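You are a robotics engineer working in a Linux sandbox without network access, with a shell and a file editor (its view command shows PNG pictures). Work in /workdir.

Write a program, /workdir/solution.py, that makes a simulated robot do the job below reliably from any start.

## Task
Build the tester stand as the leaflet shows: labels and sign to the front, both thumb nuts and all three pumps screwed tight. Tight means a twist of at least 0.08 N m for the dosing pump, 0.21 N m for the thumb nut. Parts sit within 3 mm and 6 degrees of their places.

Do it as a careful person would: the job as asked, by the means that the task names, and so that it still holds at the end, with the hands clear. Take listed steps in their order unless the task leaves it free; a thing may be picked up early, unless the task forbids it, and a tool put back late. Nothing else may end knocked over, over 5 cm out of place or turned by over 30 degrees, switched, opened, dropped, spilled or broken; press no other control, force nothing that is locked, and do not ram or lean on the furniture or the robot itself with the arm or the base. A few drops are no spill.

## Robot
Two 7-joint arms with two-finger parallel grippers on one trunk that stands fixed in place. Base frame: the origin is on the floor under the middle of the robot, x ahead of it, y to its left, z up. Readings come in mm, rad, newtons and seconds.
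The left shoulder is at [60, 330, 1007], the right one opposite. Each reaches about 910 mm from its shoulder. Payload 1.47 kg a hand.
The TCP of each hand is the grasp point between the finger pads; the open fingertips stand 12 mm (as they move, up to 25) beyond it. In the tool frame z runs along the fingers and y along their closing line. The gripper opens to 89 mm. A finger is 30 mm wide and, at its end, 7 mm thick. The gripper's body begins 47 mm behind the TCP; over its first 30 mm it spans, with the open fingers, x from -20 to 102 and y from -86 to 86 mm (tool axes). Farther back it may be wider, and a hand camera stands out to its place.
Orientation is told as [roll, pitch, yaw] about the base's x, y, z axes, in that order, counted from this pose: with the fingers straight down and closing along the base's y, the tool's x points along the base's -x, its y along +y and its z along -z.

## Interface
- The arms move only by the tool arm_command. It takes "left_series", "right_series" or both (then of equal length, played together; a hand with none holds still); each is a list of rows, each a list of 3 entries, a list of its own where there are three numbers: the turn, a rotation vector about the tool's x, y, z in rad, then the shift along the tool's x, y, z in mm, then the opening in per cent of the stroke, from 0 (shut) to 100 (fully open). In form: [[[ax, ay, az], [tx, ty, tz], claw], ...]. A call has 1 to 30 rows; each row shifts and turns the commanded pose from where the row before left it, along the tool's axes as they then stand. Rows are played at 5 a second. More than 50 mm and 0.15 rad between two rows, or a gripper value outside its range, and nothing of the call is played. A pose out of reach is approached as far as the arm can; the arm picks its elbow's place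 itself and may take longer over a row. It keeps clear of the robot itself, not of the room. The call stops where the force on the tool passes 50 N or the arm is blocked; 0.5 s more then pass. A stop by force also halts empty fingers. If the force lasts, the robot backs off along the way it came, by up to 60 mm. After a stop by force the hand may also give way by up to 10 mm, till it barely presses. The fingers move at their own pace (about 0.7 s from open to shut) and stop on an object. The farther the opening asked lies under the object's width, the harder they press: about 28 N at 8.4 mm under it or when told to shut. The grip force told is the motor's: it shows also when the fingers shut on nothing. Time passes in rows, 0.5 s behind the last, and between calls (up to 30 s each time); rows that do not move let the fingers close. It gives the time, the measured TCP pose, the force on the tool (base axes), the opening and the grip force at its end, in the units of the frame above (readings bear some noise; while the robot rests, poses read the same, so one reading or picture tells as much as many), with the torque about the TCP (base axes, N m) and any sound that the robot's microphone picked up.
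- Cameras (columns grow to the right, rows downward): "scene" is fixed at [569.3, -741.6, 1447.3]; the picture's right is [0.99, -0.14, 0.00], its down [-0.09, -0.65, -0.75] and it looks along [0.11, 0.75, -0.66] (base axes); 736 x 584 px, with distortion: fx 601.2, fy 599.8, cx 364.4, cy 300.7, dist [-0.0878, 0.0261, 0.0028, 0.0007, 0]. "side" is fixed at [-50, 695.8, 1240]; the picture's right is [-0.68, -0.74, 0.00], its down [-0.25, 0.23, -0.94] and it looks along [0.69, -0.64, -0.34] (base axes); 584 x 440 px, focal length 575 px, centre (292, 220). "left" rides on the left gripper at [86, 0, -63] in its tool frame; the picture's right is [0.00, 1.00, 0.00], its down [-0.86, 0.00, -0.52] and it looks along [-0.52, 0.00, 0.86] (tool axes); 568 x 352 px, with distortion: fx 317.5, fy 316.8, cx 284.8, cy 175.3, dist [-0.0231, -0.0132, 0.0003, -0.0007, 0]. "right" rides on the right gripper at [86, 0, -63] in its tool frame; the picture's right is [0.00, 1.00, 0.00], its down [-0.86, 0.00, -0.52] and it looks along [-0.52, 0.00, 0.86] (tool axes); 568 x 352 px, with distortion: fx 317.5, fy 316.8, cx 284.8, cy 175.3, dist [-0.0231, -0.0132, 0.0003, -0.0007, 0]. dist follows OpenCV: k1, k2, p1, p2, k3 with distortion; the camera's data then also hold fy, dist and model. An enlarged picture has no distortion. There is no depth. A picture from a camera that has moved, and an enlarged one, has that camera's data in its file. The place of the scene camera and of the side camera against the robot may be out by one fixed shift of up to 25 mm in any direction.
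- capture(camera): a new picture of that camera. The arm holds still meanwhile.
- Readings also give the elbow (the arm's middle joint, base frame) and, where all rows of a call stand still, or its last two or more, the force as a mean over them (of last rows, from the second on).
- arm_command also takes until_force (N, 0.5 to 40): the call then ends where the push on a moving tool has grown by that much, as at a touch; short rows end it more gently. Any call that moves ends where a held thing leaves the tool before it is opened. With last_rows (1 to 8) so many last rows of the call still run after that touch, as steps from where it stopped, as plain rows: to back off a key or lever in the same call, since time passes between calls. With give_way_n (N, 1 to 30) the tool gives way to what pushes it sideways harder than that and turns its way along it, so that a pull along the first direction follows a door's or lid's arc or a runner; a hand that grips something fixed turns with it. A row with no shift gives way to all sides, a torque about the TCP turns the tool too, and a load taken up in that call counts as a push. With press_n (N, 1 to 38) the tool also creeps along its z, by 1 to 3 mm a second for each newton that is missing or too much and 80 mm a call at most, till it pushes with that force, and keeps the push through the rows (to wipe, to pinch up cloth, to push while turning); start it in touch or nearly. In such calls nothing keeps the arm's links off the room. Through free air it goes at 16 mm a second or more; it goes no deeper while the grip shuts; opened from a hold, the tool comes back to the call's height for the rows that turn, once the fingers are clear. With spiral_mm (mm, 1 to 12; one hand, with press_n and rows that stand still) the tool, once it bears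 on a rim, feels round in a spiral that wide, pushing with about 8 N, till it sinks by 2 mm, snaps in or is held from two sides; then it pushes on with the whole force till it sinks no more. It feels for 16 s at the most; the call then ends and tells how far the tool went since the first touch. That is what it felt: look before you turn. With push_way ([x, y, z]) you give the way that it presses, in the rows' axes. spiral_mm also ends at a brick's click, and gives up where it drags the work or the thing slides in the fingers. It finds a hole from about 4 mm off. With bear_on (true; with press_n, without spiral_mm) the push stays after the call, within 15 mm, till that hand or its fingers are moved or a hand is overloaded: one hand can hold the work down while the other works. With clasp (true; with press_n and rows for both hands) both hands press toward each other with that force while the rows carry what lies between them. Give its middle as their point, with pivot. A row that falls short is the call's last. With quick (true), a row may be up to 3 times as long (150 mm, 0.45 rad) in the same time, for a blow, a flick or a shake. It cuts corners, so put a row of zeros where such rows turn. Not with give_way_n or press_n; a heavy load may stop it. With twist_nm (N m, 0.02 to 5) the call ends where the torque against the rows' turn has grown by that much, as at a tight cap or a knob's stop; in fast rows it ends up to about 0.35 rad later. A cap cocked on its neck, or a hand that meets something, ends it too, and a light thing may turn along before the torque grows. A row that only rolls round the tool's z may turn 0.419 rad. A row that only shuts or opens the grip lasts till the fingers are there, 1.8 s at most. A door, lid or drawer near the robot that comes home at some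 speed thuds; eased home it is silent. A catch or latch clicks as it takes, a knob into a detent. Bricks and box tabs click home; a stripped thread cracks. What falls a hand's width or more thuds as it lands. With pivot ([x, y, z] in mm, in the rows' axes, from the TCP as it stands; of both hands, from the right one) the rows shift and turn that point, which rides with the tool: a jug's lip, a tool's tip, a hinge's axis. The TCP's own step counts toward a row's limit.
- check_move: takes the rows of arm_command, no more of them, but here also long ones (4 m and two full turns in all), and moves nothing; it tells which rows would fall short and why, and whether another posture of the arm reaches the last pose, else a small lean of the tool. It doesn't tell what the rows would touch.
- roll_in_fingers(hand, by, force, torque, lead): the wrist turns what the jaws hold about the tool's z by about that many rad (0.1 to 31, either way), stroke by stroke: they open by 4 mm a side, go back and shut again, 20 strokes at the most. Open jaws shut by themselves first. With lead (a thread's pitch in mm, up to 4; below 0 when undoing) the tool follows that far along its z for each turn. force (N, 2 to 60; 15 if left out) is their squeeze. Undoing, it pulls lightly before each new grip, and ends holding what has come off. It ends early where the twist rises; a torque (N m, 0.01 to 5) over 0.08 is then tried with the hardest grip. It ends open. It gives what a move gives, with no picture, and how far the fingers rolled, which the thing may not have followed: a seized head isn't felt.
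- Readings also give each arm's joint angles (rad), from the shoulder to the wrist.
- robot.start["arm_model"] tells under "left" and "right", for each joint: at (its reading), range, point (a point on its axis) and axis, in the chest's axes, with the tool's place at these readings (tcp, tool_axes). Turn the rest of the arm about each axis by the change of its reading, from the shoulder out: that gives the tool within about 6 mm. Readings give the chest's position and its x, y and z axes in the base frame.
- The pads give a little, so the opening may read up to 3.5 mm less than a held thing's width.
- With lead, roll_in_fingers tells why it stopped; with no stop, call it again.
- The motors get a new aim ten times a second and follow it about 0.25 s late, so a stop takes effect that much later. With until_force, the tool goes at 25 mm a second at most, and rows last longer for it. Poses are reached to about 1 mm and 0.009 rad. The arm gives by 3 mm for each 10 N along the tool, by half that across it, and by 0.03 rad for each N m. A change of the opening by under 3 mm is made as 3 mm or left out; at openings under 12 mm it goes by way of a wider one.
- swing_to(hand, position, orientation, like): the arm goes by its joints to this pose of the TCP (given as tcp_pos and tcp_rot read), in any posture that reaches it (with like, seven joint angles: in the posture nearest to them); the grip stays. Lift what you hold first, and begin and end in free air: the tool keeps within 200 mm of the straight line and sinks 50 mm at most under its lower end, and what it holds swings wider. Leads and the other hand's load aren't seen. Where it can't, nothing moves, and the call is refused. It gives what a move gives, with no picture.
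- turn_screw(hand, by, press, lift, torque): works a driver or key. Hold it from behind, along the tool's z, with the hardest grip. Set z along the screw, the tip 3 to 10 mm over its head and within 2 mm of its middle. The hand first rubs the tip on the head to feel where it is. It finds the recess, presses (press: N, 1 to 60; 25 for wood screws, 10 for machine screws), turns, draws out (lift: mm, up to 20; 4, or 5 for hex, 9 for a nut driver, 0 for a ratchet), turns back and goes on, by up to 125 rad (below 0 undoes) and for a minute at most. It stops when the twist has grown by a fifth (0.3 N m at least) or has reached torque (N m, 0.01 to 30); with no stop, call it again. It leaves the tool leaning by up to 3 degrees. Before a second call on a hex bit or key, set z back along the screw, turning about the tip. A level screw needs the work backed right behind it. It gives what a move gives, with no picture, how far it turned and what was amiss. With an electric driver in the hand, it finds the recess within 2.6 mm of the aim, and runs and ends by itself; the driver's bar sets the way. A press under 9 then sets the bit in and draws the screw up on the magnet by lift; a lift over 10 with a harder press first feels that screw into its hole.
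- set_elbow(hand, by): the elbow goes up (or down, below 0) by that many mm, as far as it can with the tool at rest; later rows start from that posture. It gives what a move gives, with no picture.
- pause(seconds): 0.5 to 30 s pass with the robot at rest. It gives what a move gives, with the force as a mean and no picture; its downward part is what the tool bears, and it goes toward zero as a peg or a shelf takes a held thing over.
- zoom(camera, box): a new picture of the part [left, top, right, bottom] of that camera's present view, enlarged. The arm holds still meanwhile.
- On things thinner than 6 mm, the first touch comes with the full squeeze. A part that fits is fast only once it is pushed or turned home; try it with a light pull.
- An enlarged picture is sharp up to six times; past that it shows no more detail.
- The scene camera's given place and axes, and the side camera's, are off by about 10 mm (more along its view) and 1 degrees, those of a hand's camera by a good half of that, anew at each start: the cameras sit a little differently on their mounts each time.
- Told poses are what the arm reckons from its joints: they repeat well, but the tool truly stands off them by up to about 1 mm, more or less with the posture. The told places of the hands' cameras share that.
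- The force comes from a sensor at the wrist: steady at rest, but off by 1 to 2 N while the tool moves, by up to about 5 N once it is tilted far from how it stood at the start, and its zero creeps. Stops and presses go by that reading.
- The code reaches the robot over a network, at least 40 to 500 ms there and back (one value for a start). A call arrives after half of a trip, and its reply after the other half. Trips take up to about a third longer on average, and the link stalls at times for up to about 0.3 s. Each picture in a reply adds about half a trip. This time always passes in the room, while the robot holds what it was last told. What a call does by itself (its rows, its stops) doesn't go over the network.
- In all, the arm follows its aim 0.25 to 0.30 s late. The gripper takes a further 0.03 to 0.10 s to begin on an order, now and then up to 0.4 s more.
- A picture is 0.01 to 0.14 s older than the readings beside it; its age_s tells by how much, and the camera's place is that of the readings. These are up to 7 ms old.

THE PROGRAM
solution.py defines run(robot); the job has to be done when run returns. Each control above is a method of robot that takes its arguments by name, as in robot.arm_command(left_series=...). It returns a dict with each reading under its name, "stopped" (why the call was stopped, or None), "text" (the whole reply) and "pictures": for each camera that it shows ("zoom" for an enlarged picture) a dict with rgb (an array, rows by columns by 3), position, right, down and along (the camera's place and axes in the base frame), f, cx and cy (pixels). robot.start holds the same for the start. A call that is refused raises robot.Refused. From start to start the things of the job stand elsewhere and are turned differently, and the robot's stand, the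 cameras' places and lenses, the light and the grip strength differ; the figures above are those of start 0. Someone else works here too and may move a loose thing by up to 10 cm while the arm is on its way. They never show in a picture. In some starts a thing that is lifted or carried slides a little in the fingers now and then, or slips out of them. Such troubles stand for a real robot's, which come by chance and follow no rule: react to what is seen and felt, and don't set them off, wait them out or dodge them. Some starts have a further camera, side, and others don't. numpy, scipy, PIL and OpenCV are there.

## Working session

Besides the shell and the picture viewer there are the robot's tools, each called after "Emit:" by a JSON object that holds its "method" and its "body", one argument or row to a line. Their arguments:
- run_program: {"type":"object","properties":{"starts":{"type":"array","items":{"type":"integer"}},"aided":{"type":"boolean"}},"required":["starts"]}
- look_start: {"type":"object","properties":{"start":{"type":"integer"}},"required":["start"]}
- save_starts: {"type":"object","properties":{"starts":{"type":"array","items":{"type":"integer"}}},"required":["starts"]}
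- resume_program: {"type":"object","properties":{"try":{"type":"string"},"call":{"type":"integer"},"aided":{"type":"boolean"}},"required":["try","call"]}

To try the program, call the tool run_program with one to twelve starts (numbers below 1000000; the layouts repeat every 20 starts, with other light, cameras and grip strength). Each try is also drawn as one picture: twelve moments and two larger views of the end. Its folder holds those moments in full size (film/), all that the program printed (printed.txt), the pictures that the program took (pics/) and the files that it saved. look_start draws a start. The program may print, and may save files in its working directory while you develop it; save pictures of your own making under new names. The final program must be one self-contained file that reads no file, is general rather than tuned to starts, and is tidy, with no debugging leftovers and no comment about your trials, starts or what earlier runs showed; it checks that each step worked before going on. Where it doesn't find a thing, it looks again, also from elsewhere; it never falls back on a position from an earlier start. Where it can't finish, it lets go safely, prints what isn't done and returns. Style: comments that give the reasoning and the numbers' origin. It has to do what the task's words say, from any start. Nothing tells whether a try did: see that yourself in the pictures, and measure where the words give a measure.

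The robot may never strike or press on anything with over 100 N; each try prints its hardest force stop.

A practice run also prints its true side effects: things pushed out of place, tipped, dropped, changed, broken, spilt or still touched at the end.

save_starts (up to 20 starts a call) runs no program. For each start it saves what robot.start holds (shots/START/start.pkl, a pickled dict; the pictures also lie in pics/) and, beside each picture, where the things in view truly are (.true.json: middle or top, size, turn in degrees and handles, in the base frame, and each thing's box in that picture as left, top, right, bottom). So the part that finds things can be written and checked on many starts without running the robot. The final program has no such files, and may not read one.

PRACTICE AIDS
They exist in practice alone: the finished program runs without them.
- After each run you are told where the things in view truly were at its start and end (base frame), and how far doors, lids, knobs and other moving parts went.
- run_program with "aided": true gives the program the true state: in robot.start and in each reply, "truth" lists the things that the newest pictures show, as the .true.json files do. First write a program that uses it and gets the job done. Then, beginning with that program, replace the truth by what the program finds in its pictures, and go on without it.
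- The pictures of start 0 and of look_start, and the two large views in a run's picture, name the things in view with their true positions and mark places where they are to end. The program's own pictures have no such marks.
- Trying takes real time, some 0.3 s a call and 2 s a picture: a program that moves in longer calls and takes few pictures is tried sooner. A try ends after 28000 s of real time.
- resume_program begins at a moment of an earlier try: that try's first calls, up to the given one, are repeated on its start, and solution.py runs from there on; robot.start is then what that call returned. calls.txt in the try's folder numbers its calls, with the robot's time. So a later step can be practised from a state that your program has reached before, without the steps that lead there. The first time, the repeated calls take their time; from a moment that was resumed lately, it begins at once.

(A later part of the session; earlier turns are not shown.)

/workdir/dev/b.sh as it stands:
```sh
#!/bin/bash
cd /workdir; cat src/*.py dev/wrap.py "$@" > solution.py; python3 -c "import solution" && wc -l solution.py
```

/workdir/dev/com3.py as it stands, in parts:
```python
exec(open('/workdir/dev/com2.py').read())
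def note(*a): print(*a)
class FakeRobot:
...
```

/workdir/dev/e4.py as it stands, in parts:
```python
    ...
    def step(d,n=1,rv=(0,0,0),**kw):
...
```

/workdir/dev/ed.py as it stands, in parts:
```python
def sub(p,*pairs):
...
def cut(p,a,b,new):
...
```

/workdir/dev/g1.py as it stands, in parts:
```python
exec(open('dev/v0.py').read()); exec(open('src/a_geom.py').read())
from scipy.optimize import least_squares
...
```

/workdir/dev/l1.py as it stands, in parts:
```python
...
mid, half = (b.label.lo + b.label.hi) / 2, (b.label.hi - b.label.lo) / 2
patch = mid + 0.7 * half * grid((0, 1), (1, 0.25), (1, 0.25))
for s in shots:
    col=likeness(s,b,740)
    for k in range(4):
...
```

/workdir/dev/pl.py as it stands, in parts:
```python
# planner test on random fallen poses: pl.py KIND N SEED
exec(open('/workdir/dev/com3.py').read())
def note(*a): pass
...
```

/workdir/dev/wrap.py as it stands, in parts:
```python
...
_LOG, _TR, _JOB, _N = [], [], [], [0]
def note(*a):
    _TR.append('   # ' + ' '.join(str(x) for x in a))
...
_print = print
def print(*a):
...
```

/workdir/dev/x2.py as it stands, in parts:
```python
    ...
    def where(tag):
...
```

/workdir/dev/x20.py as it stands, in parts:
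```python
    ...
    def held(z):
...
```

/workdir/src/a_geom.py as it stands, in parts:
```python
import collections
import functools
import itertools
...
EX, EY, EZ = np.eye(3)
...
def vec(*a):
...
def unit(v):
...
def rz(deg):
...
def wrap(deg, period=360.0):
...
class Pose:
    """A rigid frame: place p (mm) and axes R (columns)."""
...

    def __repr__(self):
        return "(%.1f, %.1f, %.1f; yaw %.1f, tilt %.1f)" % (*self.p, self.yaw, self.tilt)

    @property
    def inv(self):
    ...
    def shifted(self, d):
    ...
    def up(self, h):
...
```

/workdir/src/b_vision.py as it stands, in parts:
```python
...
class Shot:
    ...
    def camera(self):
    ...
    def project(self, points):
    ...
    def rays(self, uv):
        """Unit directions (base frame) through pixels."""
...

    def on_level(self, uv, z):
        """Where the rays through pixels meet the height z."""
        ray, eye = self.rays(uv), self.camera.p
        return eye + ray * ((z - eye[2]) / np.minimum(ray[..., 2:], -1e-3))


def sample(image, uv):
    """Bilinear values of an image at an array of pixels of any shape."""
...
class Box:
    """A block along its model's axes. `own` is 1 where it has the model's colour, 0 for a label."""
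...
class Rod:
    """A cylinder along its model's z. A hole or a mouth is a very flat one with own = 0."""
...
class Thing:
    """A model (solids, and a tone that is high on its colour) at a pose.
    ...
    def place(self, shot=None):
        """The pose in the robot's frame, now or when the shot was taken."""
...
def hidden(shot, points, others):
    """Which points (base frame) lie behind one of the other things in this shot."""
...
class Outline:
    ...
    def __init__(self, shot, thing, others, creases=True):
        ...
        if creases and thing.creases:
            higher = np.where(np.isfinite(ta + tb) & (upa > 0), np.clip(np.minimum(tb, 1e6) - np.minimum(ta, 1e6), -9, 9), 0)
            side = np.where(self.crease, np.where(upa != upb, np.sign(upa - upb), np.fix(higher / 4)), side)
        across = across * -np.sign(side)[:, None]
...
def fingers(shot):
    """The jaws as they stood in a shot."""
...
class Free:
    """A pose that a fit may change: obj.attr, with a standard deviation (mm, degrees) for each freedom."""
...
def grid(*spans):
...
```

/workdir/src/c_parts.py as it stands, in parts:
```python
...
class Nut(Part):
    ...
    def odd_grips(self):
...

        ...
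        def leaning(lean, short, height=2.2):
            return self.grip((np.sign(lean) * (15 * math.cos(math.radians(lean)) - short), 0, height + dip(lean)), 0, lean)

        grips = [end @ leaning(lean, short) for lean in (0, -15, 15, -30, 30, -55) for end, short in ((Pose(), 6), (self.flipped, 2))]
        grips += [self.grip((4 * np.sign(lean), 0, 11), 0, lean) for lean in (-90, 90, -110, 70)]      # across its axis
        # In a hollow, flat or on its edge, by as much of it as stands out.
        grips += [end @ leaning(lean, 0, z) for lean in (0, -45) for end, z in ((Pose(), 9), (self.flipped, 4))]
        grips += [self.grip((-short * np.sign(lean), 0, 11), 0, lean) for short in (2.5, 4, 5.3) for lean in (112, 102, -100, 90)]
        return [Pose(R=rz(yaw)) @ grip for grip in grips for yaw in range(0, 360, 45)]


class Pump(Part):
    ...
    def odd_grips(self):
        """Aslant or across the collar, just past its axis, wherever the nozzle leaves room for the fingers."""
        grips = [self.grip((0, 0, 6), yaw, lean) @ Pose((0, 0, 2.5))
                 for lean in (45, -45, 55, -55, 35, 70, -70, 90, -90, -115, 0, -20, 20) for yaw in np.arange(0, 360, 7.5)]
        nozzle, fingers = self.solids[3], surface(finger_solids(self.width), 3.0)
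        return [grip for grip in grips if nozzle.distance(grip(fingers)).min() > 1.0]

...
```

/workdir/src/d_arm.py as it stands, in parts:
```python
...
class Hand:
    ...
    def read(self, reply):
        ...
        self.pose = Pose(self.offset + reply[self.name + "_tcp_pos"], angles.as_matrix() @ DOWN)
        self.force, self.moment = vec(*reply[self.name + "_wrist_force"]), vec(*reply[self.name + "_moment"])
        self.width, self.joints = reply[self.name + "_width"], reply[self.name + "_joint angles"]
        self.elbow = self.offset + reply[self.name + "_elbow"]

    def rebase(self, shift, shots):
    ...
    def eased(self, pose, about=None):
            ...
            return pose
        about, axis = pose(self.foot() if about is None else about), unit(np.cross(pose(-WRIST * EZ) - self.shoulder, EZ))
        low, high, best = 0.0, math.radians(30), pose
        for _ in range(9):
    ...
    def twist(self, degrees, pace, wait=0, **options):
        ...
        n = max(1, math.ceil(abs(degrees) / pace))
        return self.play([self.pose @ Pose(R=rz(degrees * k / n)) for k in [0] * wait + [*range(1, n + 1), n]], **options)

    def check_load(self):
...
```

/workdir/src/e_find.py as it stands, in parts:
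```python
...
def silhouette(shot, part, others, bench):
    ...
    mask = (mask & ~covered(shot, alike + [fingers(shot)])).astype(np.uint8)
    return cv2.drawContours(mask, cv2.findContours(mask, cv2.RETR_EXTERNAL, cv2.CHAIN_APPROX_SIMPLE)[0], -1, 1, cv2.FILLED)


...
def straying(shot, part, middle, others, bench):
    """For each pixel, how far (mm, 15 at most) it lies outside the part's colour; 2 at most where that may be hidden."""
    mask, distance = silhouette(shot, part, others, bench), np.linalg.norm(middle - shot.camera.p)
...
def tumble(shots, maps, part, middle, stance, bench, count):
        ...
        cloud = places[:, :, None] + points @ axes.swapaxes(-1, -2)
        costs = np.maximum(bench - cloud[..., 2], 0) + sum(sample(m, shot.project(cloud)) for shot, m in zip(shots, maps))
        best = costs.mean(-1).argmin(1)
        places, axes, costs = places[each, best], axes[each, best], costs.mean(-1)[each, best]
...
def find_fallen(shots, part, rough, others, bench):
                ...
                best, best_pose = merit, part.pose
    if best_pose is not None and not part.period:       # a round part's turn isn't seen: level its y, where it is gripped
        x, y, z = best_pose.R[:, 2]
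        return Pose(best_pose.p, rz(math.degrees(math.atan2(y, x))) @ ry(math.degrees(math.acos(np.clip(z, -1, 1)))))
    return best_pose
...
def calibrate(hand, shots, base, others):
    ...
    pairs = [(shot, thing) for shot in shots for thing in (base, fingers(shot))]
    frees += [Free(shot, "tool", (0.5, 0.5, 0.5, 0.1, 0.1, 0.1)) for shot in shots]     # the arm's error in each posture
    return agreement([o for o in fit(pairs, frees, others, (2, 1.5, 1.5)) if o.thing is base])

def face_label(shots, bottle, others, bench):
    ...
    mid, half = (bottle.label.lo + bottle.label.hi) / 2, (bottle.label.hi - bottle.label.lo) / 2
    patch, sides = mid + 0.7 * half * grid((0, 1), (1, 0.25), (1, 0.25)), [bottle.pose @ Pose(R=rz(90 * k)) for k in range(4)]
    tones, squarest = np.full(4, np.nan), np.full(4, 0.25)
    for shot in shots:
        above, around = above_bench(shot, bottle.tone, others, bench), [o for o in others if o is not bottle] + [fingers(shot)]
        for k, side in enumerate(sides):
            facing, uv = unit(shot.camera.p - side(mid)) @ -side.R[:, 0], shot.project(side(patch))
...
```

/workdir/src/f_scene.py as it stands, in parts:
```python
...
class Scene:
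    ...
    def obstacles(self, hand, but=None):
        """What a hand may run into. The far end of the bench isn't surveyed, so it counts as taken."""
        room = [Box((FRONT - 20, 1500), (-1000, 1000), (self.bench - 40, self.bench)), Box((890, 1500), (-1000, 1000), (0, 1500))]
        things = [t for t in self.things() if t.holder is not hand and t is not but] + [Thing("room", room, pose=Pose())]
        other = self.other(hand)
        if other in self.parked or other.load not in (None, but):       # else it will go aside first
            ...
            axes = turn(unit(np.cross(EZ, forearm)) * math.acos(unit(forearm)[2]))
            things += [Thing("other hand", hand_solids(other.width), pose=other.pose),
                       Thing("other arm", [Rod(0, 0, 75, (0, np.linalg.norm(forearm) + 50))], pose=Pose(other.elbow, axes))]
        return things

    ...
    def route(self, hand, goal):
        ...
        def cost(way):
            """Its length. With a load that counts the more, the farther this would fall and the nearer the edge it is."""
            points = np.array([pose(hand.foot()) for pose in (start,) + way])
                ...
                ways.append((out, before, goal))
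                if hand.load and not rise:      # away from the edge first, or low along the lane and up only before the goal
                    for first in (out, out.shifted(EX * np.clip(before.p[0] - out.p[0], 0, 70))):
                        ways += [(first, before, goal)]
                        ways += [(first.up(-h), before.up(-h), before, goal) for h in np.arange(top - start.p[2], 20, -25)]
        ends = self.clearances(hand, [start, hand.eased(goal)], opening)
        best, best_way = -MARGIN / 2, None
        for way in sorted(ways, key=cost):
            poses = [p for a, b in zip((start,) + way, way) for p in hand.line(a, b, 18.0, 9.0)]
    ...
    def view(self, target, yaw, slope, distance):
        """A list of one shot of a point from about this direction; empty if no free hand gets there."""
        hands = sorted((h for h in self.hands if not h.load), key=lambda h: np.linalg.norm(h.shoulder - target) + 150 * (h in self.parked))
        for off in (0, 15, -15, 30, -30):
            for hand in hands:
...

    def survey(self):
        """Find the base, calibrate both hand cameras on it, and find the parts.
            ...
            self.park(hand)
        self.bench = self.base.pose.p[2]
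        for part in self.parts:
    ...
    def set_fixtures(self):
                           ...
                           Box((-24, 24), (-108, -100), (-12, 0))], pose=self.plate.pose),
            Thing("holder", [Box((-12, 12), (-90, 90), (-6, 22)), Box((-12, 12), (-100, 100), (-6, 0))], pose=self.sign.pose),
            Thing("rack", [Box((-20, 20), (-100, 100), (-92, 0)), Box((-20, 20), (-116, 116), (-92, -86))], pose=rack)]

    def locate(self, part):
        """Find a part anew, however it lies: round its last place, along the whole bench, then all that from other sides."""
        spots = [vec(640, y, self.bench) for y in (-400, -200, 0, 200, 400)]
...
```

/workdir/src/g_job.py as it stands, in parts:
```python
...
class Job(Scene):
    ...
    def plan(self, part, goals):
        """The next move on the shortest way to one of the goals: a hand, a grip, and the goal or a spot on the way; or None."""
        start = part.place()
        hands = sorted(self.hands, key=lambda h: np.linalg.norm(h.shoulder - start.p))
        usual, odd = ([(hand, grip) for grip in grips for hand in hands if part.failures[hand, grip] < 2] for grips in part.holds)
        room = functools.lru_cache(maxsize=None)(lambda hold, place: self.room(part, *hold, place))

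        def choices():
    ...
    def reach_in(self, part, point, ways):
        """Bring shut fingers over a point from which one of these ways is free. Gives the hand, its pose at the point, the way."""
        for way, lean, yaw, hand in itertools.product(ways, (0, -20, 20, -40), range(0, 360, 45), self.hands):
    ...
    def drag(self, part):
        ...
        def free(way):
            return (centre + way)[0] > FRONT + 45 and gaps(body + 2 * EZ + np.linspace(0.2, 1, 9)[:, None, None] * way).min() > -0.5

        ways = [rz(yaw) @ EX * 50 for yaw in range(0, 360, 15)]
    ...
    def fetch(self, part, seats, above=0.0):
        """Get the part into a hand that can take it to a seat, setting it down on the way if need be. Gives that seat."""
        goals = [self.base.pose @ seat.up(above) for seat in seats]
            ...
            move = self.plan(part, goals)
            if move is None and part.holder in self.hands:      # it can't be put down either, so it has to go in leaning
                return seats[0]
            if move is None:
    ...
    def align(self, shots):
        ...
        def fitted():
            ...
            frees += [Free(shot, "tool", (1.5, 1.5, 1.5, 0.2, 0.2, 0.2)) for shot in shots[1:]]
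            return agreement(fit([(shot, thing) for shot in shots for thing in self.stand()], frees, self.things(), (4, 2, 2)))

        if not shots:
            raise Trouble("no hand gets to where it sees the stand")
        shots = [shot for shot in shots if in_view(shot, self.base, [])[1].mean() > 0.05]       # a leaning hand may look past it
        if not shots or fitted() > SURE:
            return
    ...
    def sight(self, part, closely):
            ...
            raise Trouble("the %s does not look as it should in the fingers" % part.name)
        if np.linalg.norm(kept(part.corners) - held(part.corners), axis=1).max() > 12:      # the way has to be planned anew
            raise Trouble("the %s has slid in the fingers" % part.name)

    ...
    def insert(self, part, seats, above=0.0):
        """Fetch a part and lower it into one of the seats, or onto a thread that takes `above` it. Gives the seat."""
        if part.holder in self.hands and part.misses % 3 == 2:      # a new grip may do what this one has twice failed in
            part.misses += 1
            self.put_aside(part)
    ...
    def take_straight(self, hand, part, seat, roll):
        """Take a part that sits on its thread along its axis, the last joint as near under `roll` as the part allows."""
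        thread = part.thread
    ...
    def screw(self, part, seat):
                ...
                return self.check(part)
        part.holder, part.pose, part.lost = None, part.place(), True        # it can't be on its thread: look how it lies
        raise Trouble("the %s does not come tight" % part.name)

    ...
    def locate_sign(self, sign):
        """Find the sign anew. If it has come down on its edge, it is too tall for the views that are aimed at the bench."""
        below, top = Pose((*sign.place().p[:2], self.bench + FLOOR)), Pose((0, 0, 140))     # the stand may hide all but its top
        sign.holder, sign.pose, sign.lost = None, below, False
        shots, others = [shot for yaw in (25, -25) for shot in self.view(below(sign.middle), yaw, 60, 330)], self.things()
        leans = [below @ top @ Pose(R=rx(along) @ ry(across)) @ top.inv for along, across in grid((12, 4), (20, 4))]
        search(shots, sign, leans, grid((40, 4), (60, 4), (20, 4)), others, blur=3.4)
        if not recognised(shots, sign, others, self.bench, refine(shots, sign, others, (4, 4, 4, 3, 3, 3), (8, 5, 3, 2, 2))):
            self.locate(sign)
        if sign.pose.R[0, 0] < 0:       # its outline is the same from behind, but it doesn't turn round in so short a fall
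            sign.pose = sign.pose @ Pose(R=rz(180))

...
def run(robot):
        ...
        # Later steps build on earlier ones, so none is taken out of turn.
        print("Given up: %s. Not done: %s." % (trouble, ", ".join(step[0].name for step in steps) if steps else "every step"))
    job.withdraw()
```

```bash
cd /workdir && python3 - <<'E'
exec(open('/workdir/dev/ed.py').read())
sub('src/a_geom.py','import collections\n','''"""Build the tester stand.

The leaflet's steps: the drip tray into the front recess; the bottles into their pockets, yellow, green and
orange from the left, labels to the front; the locking plate over their necks; a thumb nut onto each stud;
a pump onto each bottle, nozzle to the front; the sign into the rear slot.

The seats leave about 1 mm of play and the cameras' told places are off by more than that, so the hand cameras
are calibrated on the base first, and each part is measured against the stand while it is held. Parts are found
by their colour, then by fitting the edges of simple models. Each step is checked by touch and by sight; after
trouble the part is looked for anew and the step is done again. Lengths are in mm and angles in degrees.
"""

import collections
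''',
'''    def __repr__(self):
        return "(%.1f, %.1f, %.1f; yaw %.1f, tilt %.1f)" % (*self.p, self.yaw, self.tilt)

''','')
sub('src/b_vision.py','''
    def on_level(self, uv, z):
        """Where the rays through pixels meet the height z."""
        ray, eye = self.rays(uv), self.camera.p
        return eye + ray * ((z - eye[2]) / np.minimum(ray[..., 2:], -1e-3))
''','',
'''            higher = np.where(np.isfinite(ta + tb) & (upa > 0), np.clip(np.minimum(tb, 1e6) - np.minimum(ta, 1e6), -9, 9), 0)
''','''            nearer = np.clip(np.minimum(tb, 1e6) - np.minimum(ta, 1e6), -9, 9)
            higher = np.where(np.isfinite(ta + tb) & (upa > 0), nearer, 0)
''')
sub('src/c_parts.py',
'''            return self.grip((np.sign(lean) * (15 * math.cos(math.radians(lean)) - short), 0, height + dip(lean)), 0, lean)

        grips = [end @ leaning(lean, short) for lean in (0, -15, 15, -30, 30, -55) for end, short in ((Pose(), 6), (self.flipped, 2))]
''','''            aside = np.sign(lean) * (15 * math.cos(math.radians(lean)) - short)
            return self.grip((aside, 0, height + dip(lean)), 0, lean)

        grips = [end @ leaning(lean, short)
                 for lean in (0, -15, 15, -30, 30, -55) for end, short in ((Pose(), 6), (self.flipped, 2))]
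''',
'''        grips += [self.grip((-short * np.sign(lean), 0, 11), 0, lean) for short in (2.5, 4, 5.3) for lean in (112, 102, -100, 90)]
''','''        grips += [self.grip((-short * np.sign(lean), 0, 11), 0, lean)
                  for short in (2.5, 4, 5.3) for lean in (112, 102, -100, 90)]
''',
'''        grips = [self.grip((0, 0, 6), yaw, lean) @ Pose((0, 0, 2.5))
                 for lean in (45, -45, 55, -55, 35, 70, -70, 90, -90, -115, 0, -20, 20) for yaw in np.arange(0, 360, 7.5)]
''','''        leans, yaws = (45, -45, 55, -55, 35, 70, -70, 90, -90, -115, 0, -20, 20), np.arange(0, 360, 7.5)
        grips = [self.grip((0, 0, 6), yaw, lean) @ Pose((0, 0, 2.5)) for lean in leans for yaw in yaws]
''')
sub('src/d_arm.py',
'''        about, axis = pose(self.foot() if about is None else about), unit(np.cross(pose(-WRIST * EZ) - self.shoulder, EZ))
''','''        about = pose(self.foot() if about is None else about)
        axis = unit(np.cross(pose(-WRIST * EZ) - self.shoulder, EZ))
''',
'''        return self.play([self.pose @ Pose(R=rz(degrees * k / n)) for k in [0] * wait + [*range(1, n + 1), n]], **options)
''','''        rows = [0] * wait + [*range(1, n + 1), n]
        return self.play([self.pose @ Pose(R=rz(degrees * k / n)) for k in rows], **options)
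''',
'''        self.force, self.moment = vec(*reply[self.name + "_wrist_force"]), vec(*reply[self.name + "_moment"])
        self.width, self.joints = reply[self.name + "_width"], reply[self.name + "_joint angles"]
        self.elbow = self.offset + reply[self.name + "_elbow"]
''','''        self.width, self.joints = reply[self.name + "_width"], reply[self.name + "_joint angles"]
        self.elbow, self.moment = self.offset + reply[self.name + "_elbow"], reply[self.name + "_moment"]
''')
sub('src/e_find.py',
'''    return cv2.drawContours(mask, cv2.findContours(mask, cv2.RETR_EXTERNAL, cv2.CHAIN_APPROX_SIMPLE)[0], -1, 1, cv2.FILLED)
''','''    contours = cv2.findContours(mask, cv2.RETR_EXTERNAL, cv2.CHAIN_APPROX_SIMPLE)[0]
    return cv2.drawContours(mask, contours, -1, 1, cv2.FILLED)
''',
'''"""For each pixel, how far (mm, 15 at most) it lies outside the part's colour; 2 at most where that may be hidden."""''',
'''"""For each pixel, how far it lies outside the part's colour: up to 15 mm, or 2 where that may be hidden."""''',
'''        costs = np.maximum(bench - cloud[..., 2], 0) + sum(sample(m, shot.project(cloud)) for shot, m in zip(shots, maps))
''','''        sunk = np.maximum(bench - cloud[..., 2], 0)
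        costs = sunk + sum(sample(strays, shot.project(cloud)) for shot, strays in zip(shots, maps))
''',
'''    if best_pose is not None and not part.period:       # a round part's turn isn't seen: level its y, where it is gripped
''','''    if best_pose is not None and not part.period:
        # A round part's turn isn't seen. Its y, along which it is gripped, is made level.
''',
'''    frees += [Free(shot, "tool", (0.5, 0.5, 0.5, 0.1, 0.1, 0.1)) for shot in shots]     # the arm's error in each posture
''','''    frees += [Free(shot, "tool", (0.5, 0.5, 0.5, 0.1, 0.1, 0.1)) for shot in shots]     # each posture's own error
''',
'''    patch, sides = mid + 0.7 * half * grid((0, 1), (1, 0.25), (1, 0.25)), [bottle.pose @ Pose(R=rz(90 * k)) for k in range(4)]
''','''    patch = mid + 0.7 * half * grid((0, 1), (1, 0.25), (1, 0.25))
    sides = [bottle.pose @ Pose(R=rz(90 * k)) for k in range(4)]
''',
'''        above, around = above_bench(shot, bottle.tone, others, bench), [o for o in others if o is not bottle] + [fingers(shot)]
''','''        above = above_bench(shot, bottle.tone, others, bench)
        around = [other for other in others if other is not bottle] + [fingers(shot)]
''')
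sub('src/f_scene.py',
'''        room = [Box((FRONT - 20, 1500), (-1000, 1000), (self.bench - 40, self.bench)), Box((890, 1500), (-1000, 1000), (0, 1500))]
        things = [t for t in self.things() if t.holder is not hand and t is not but] + [Thing("room", room, pose=Pose())]
''','''        room = Thing("room", [Box((FRONT - 20, 1500), (-1000, 1000), (self.bench - 40, self.bench)),
                              Box((890, 1500), (-1000, 1000), (0, 1500))], pose=Pose())
        things = [t for t in self.things() if t.holder is not hand and t is not but] + [room]
''',
'''            things += [Thing("other hand", hand_solids(other.width), pose=other.pose),
                       Thing("other arm", [Rod(0, 0, 75, (0, np.linalg.norm(forearm) + 50))], pose=Pose(other.elbow, axes))]
''','''            arm = Rod(0, 0, 75, (0, np.linalg.norm(forearm) + 50))
            things += [Thing("other hand", hand_solids(other.width), pose=other.pose),
                       Thing("other arm", [arm], pose=Pose(other.elbow, axes))]
''',
'''"""Its length. With a load that counts the more, the farther this would fall and the nearer the edge it is."""''',
'''"""Its length, which counts the more, the farther a load would fall and the nearer the edge that is."""''',
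'''                if hand.load and not rise:      # away from the edge first, or low along the lane and up only before the goal
                    for first in (out, out.shifted(EX * np.clip(before.p[0] - out.p[0], 0, 70))):
                        ways += [(first, before, goal)]
                        ways += [(first.up(-h), before.up(-h), before, goal) for h in np.arange(top - start.p[2], 20, -25)]
''','''                if hand.load and not rise:
                    # Away from the edge first, or low along the lane and up only before the goal.
                    for first in (out, out.shifted(EX * np.clip(before.p[0] - out.p[0], 0, 70))):
                        ways.append((first, before, goal))
                        for lower in np.arange(top - start.p[2], 20, -25):
                            ways.append((first.up(-lower), before.up(-lower), before, goal))
''',
'''        hands = sorted((h for h in self.hands if not h.load), key=lambda h: np.linalg.norm(h.shoulder - target) + 150 * (h in self.parked))
''','''        hands = [hand for hand in self.hands if not hand.load]
        hands.sort(key=lambda hand: np.linalg.norm(hand.shoulder - target) + 150 * (hand in self.parked))
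''',
'''            Thing("holder", [Box((-12, 12), (-90, 90), (-6, 22)), Box((-12, 12), (-100, 100), (-6, 0))], pose=self.sign.pose),
''','''            Thing("holder", [Box((-12, 12), (-90, 90), (-6, 22)), Box((-12, 12), (-100, 100), (-6, 0))],
                  pose=self.sign.pose),
''',
'''"""Find a part anew, however it lies: round its last place, along the whole bench, then all that from other sides."""''',
'''"""Find a part anew, however it lies: round its last place, then along the bench, then from other sides."""''')
cut('src/f_scene.py','    def survey(self):','        self.bench = self.base.pose.p[2]','''    def calibrate_on_base(self, hand, earlier):
        """Calibrate a hand's camera on three views of the base, and give these. The first hand has to find it too."""
        side, told, known = hand.side, hand.mount, self.base.pose
        for y in (0, 90, -90):      # from the middle of the bench, then from either side of that
            hand.mount = told
            hand.move(hand.viewpoint(vec(690, y, BENCH + 30), 0, 33, 300))
            views = [hand.look()]
            find_fingers(hand, [earlier] + views)
            found = [(1, known)] if known else candidates(views, self.base, [Pose((0, 0, BENCH))], [], BENCH)
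            if found:
                self.base.pose = found[0][1]
                for point, yaw, slope in (((-15, 0, 30), 150, 14), ((-10, 20 * side, 30), -100, 33)):
                    hand.move(hand.viewpoint(self.base.pose(point), yaw * side + y / 9, slope, 260))
                    views.append(hand.look())
                if calibrate(hand, views, self.base, []) > SURE:
                    return views
        raise Trouble("the base can't be made out")

    def survey(self):
        """Find the base, calibrate both hand cameras on it, and find the parts.

        Nothing is known yet, so these views are all from above the height of the tallest part.
        """
        shots = []
        for hand in self.hands:
            pose = hand.viewpoint(vec(630, 290 * hand.side, BENCH + 50), 12 * hand.side, 44, 380)
            hand.swing(pose)
            hand.move(pose)
            shots.append(hand.look())
        for hand, earlier in zip(self.hands, shots[:2]):
            first = self.base.pose
            views = self.calibrate_on_base(hand, earlier)
            if first:
                # The arms may differ by 4 mm on where the base is. All places are kept as the first one has them.
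                hand.rebase(first.p - self.base.pose.p, shots + views)
                self.base.pose = first
            own_side = hand.viewpoint(vec(640, 290 * hand.side, BENCH + 50), 100 * hand.side, 25, 330)
            hand.move(hand.pose.shifted(vec(-60, 0, 60)), own_side)
            shots += [views[1], hand.look()]
            self.park(hand)
''')
sub('src/g_job.py',
'''"""The next move on the shortest way to one of the goals: a hand, a grip, and the goal or a spot on the way; or None."""''',
'''"""The next move on the shortest way to a goal: a hand, a grip, and the goal or a spot on the way; or None."""''',
'''        usual, odd = ([(hand, grip) for grip in grips for hand in hands if part.failures[hand, grip] < 2] for grips in part.holds)
''','''        usual, odd = ([(hand, grip) for grip in grips for hand in hands if part.failures[hand, grip] < 2]
                      for grips in part.holds)
''',
'''"""Bring shut fingers over a point from which one of these ways is free. Gives the hand, its pose at the point, the way."""''',
'''"""Bring shut fingers over a point from which one of these ways is free. Gives hand, pose there and way."""''',
'''            return (centre + way)[0] > FRONT + 45 and gaps(body + 2 * EZ + np.linspace(0.2, 1, 9)[:, None, None] * way).min() > -0.5
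''','''            swept = body + 2 * EZ + np.linspace(0.2, 1, 9)[:, None, None] * way
            return (centre + way)[0] > FRONT + 45 and gaps(swept).min() > -0.5
''',
'''"""Get the part into a hand that can take it to a seat, setting it down on the way if need be. Gives that seat."""''',
'''"""Get the part into a hand that can take it to a seat, setting it down first if need be. Gives that seat."""''',
'''            if move is None and part.holder in self.hands:      # it can't be put down either, so it has to go in leaning
''','''            if move is None and part.holder in self.hands:      # it can't be put down either, so it goes in leaning
''',
'''            return agreement(fit([(shot, thing) for shot in shots for thing in self.stand()], frees, self.things(), (4, 2, 2)))
''','''            return agreement(fit(list(itertools.product(shots, self.stand())), frees, self.things(), (4, 2, 2)))
''',
'''        shots = [shot for shot in shots if in_view(shot, self.base, [])[1].mean() > 0.05]       # a leaning hand may look past it
''','''        # A leaning hand may look past it.
        shots = [shot for shot in shots if in_view(shot, self.base, [])[1].mean() > 0.05]
''',
'''.max() > 12:      # the way has to be planned anew
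''','''.max() > 12:      # too far for the plan
''',
'''part.misses % 3 == 2:      # a new grip may do what this one has twice failed in
''','''part.misses % 3 == 2:      # this grip has failed twice: take a new one
''',
'''"""Take a part that sits on its thread along its axis, the last joint as near under `roll` as the part allows."""''',
'''"""Take a part on its thread along its axis, with the last joint as near under `roll` as the part allows."""''',
'''        part.holder, part.pose, part.lost = None, part.place(), True        # it can't be on its thread: look how it lies
''','''        part.holder, part.pose, part.lost = None, part.place(), True        # it isn't on its thread: look how it lies
''',
'''        """Find the sign anew. If it has come down on its edge, it is too tall for the views that are aimed at the bench."""
        below, top = Pose((*sign.place().p[:2], self.bench + FLOOR)), Pose((0, 0, 140))     # the stand may hide all but its top
        sign.holder, sign.pose, sign.lost = None, below, False
        shots, others = [shot for yaw in (25, -25) for shot in self.view(below(sign.middle), yaw, 60, 330)], self.things()
''','''        """Find the sign anew. On its edge it is too tall for the views that are aimed at the bench."""
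        below = Pose((*sign.place().p[:2], self.bench + FLOOR))
        sign.holder, sign.pose, sign.lost = None, below, False
        shots = [shot for yaw in (25, -25) for shot in self.view(below(sign.middle), yaw, 60, 330)]
        top, others = Pose((0, 0, 140)), self.things()      # the stand may hide all but its top
''',
'''        if not recognised(shots, sign, others, self.bench, refine(shots, sign, others, (4, 4, 4, 3, 3, 3), (8, 5, 3, 2, 2))):
            self.locate(sign)
        if sign.pose.R[0, 0] < 0:       # its outline is the same from behind, but it doesn't turn round in so short a fall
''','''        share = refine(shots, sign, others, (4, 4, 4, 3, 3, 3), (8, 5, 3, 2, 2))
        if not recognised(shots, sign, others, self.bench, share):
            self.locate(sign)
        if sign.pose.R[0, 0] < 0:       # its outline is the same from behind, but so short a fall doesn't turn it round
''',
'''        print("Given up: %s. Not done: %s." % (trouble, ", ".join(step[0].name for step in steps) if steps else "every step"))
    job.withdraw()
''','''        left = ", ".join(step[0].name for step in steps) if steps else "every step"
        print("Given up: %s. Not done: %s." % (trouble, left))
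    finally:
        job.withdraw()
''')
sub('dev/wrap.py','def note(*a):','''Pose.__repr__ = lambda self: "(%.1f, %.1f, %.1f; yaw %.1f, tilt %.1f)" % (*self.p, self.yaw, self.tilt)
def note(*a):''')
sub('dev/com3.py','def note(*a): print(*a)','''Pose.__repr__ = lambda self: "(%.1f, %.1f, %.1f; yaw %.1f, tilt %.1f)" % (*self.p, self.yaw, self.tilt)
def note(*a): print(*a)''')
E
awk 'length>120 && !/^ *note\(/ {print FILENAME":"FNR":"length": "$0}' src/*.py; grep -n "pitch" src/*.py
cat > dev/h6.py <<'E'

# practice harness: the first looks at the base fail
_cal=calibrate; _K=[0]
def calibrate(*a):
    r=_cal(*a); _K[0]+=1; _print('calibrate',_K[0],round(r,2),a[2].pose,np.round(a[0].mount.p,1))
    return r if _K[0]%3==0 else 0.0
_steps = Job.steps
Job.steps = lambda self: list(_steps(self))[:1]
E
dev/b.sh dev/h6.py
```

```text
src/a_geom.py:25:DOWN = np.diag([-1.0, 1.0, -1.0])      # tool axes at roll = pitch = yaw = 0
src/c_parts.py:129:    pitch: float
src/c_parts.py:143:        return 360 * self.start / self.pitch
src/c_parts.py:227:    thread = Thread(start=7.5, pitch=1.25, tips=6.5, facet=0.0, symmetry=45, lift=0.0, pace=20.0, span=360.0,
src/c_parts.py:266:    thread = Thread(start=6.0, pitch=3.0, tips=5.0, facet=7.5, symmetry=180, lift=50.0, pace=11.0, span=200.0,
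2365 solution.py
```

Emit:
{"method": "run_program", "body": {
  "starts": [212,214]
}}

```text
start 212: the program ran to its end; ended at 234 s after 77 calls; force stops 0; side effects: none; picture: runs/081_start212/film.png
truly, at the start (base frame, mm): tester bottle middle [564.0, 304.0, 792.0], turned -64.0 degrees; tester bottle middle [574.0, 433.0, 792.0], turned -112.0 degrees; tester bottle middle [596.0, 191.0, 792.0], turned -102.0 degrees; locking plate middle [685.0, 330.0, 758.0], turned -90.0 degrees; drip tray middle [681.0, -312.0, 749.0], turned -92.0 degrees; tester sign middle [770.0, 290.0, 841.0], turned -90.0 degrees; dosing pump middle [748.0, -230.0, 812.0], turned -90.0 degrees; dosing pump middle [748.0, -300.0, 812.0], turned -90.0 degrees; dosing pump middle [748.0, -370.0, 812.0], turned -90.0 degrees; thumb nut middle [565.0, -232.0, 748.0], turned -117.0 degrees; thumb nut middle [524.0, -281.0, 748.0], turned -88.0 degrees; tester stand base middle [700.0, 0.0, 801.0], turned -90.0 degrees
truly, at the end (base frame, mm): tester bottle middle [564.0, 304.0, 792.0], turned -64.0 degrees; tester bottle middle [574.0, 433.0, 792.0], turned -112.0 degrees; tester bottle middle [596.0, 191.0, 792.0], turned -102.0 degrees; locking plate middle [685.0, 330.0, 758.0], turned -90.0 degrees; drip tray middle [659.0, -1.0, 763.0], turned -90.0 degrees; tester sign middle [770.0, 290.0, 841.0], turned -90.0 degrees; dosing pump middle [748.0, -230.0, 812.0], turned -90.0 degrees; dosing pump middle [748.0, -300.0, 812.0], turned -90.0 degrees; dosing pump middle [748.0, -370.0, 812.0], turned -90.0 degrees; thumb nut middle [565.0, -232.0, 748.0], turned -117.0 degrees; thumb nut middle [524.0, -281.0, 748.0], turned -88.0 degrees
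calibrate 1 0.87 (699.0, -1.4, 738.7; yaw -0.0, tilt 0.0) [ 87.    0.4 -74.7]
calibrate 2 0.91 (699.0, -1.2, 738.2; yaw -0.1, tilt 0.0) [ 86.9   0.2 -74.7]
calibrate 3 0.87 (698.8, -1.0, 738.6; yaw -0.0, tilt 0.0) [ 87.    0.2 -74.6]
calibrate 4 0.94 (699.5, -0.9, 740.1; yaw -0.1, tilt 0.0) [ 86.7  -1.7 -68.1]
calibrate 5 0.92 (699.6, -0.9, 740.0; yaw -0.1, tilt 0.0) [ 86.8  -1.6 -68. ]
calibrate 6 0.94 (699.5, -0.9, 740.0; yaw 0.1, tilt 0.0) [ 86.7  -1.8 -68. ]
[76] The stand is built.
calls 77 shots 26 wall 182

start 214: the program ran to its end; ended at 206 s after 73 calls; force stops 0; side effects: none; picture: runs/081_start214/film.png
truly, at the start (base frame, mm): tester bottle middle [592.0, 315.0, 792.0], turned -90.0 degrees; tester bottle middle [554.0, 395.0, 792.0], turned -131.0 degrees; tester bottle middle [561.0, 223.0, 792.0], turned -71.0 degrees; locking plate middle [685.0, 330.0, 758.0], turned -90.0 degrees; drip tray middle [653.0, -332.0, 749.0], turned -94.0 degrees; tester sign middle [770.0, 290.0, 841.0], turned -90.0 degrees; dosing pump middle [748.0, -230.0, 812.0], turned -90.0 degrees; dosing pump middle [748.0, -300.0, 812.0], turned -90.0 degrees; dosing pump middle [748.0, -370.0, 812.0], turned -90.0 degrees; thumb nut middle [589.0, -239.0, 748.0], turned -58.0 degrees; thumb nut middle [538.0, -299.0, 748.0], turned -91.0 degrees
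truly, at the end (base frame, mm): tester bottle middle [592.0, 315.0, 792.0], turned -90.0 degrees; tester bottle middle [554.0, 395.0, 792.0], turned -131.0 degrees; tester bottle middle [561.0, 223.0, 792.0], turned -71.0 degrees; locking plate middle [685.0, 330.0, 758.0], turned -90.0 degrees; drip tray middle [659.0, 0.0, 763.0], turned -90.0 degrees; tester sign middle [770.0, 290.0, 841.0], turned -90.0 degrees; dosing pump middle [748.0, -230.0, 812.0], turned -90.0 degrees; dosing pump middle [748.0, -300.0, 812.0], turned -90.0 degrees; dosing pump middle [748.0, -370.0, 812.0], turned -90.0 degrees; thumb nut middle [589.0, -239.0, 748.0], turned -58.0 degrees; thumb nut middle [538.0, -299.0, 748.0], turned -91.0 degrees
calibrate 1 0.9 (699.0, -1.0, 739.0; yaw -0.1, tilt 0.0) [ 81.9  -1.1 -67.2]
calibrate 2 0.94 (698.9, -0.9, 738.7; yaw -0.1, tilt 0.0) [ 81.8  -1.1 -67.2]
calibrate 3 0.89 (698.7, -1.0, 738.8; yaw -0.1, tilt 0.0) [ 82.   -1.1 -67.2]
calibrate 4 0.92 (700.4, -1.0, 739.7; yaw -0.0, tilt 0.0) [ 76.3  -3.1 -60.3]
calibrate 5 0.91 (700.2, -0.9, 739.7; yaw -0.1, tilt 0.0) [ 76.4  -2.9 -60.3]
calibrate 6 0.94 (700.3, -0.8, 739.8; yaw 0.0, tilt 0.0) [ 76.3  -3.2 -60.3]
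[72] The stand is built.
calls 73 shots 26 wall 164
```

```bash
cd /workdir && rm -rf dev/old/src_081 && cp -r src dev/old/src_081 && dev/b.sh && df -h /workdir | tail -1
```

```text
2357 solution.py
/dev/vda        252G  8.6G   73G  11% /
```

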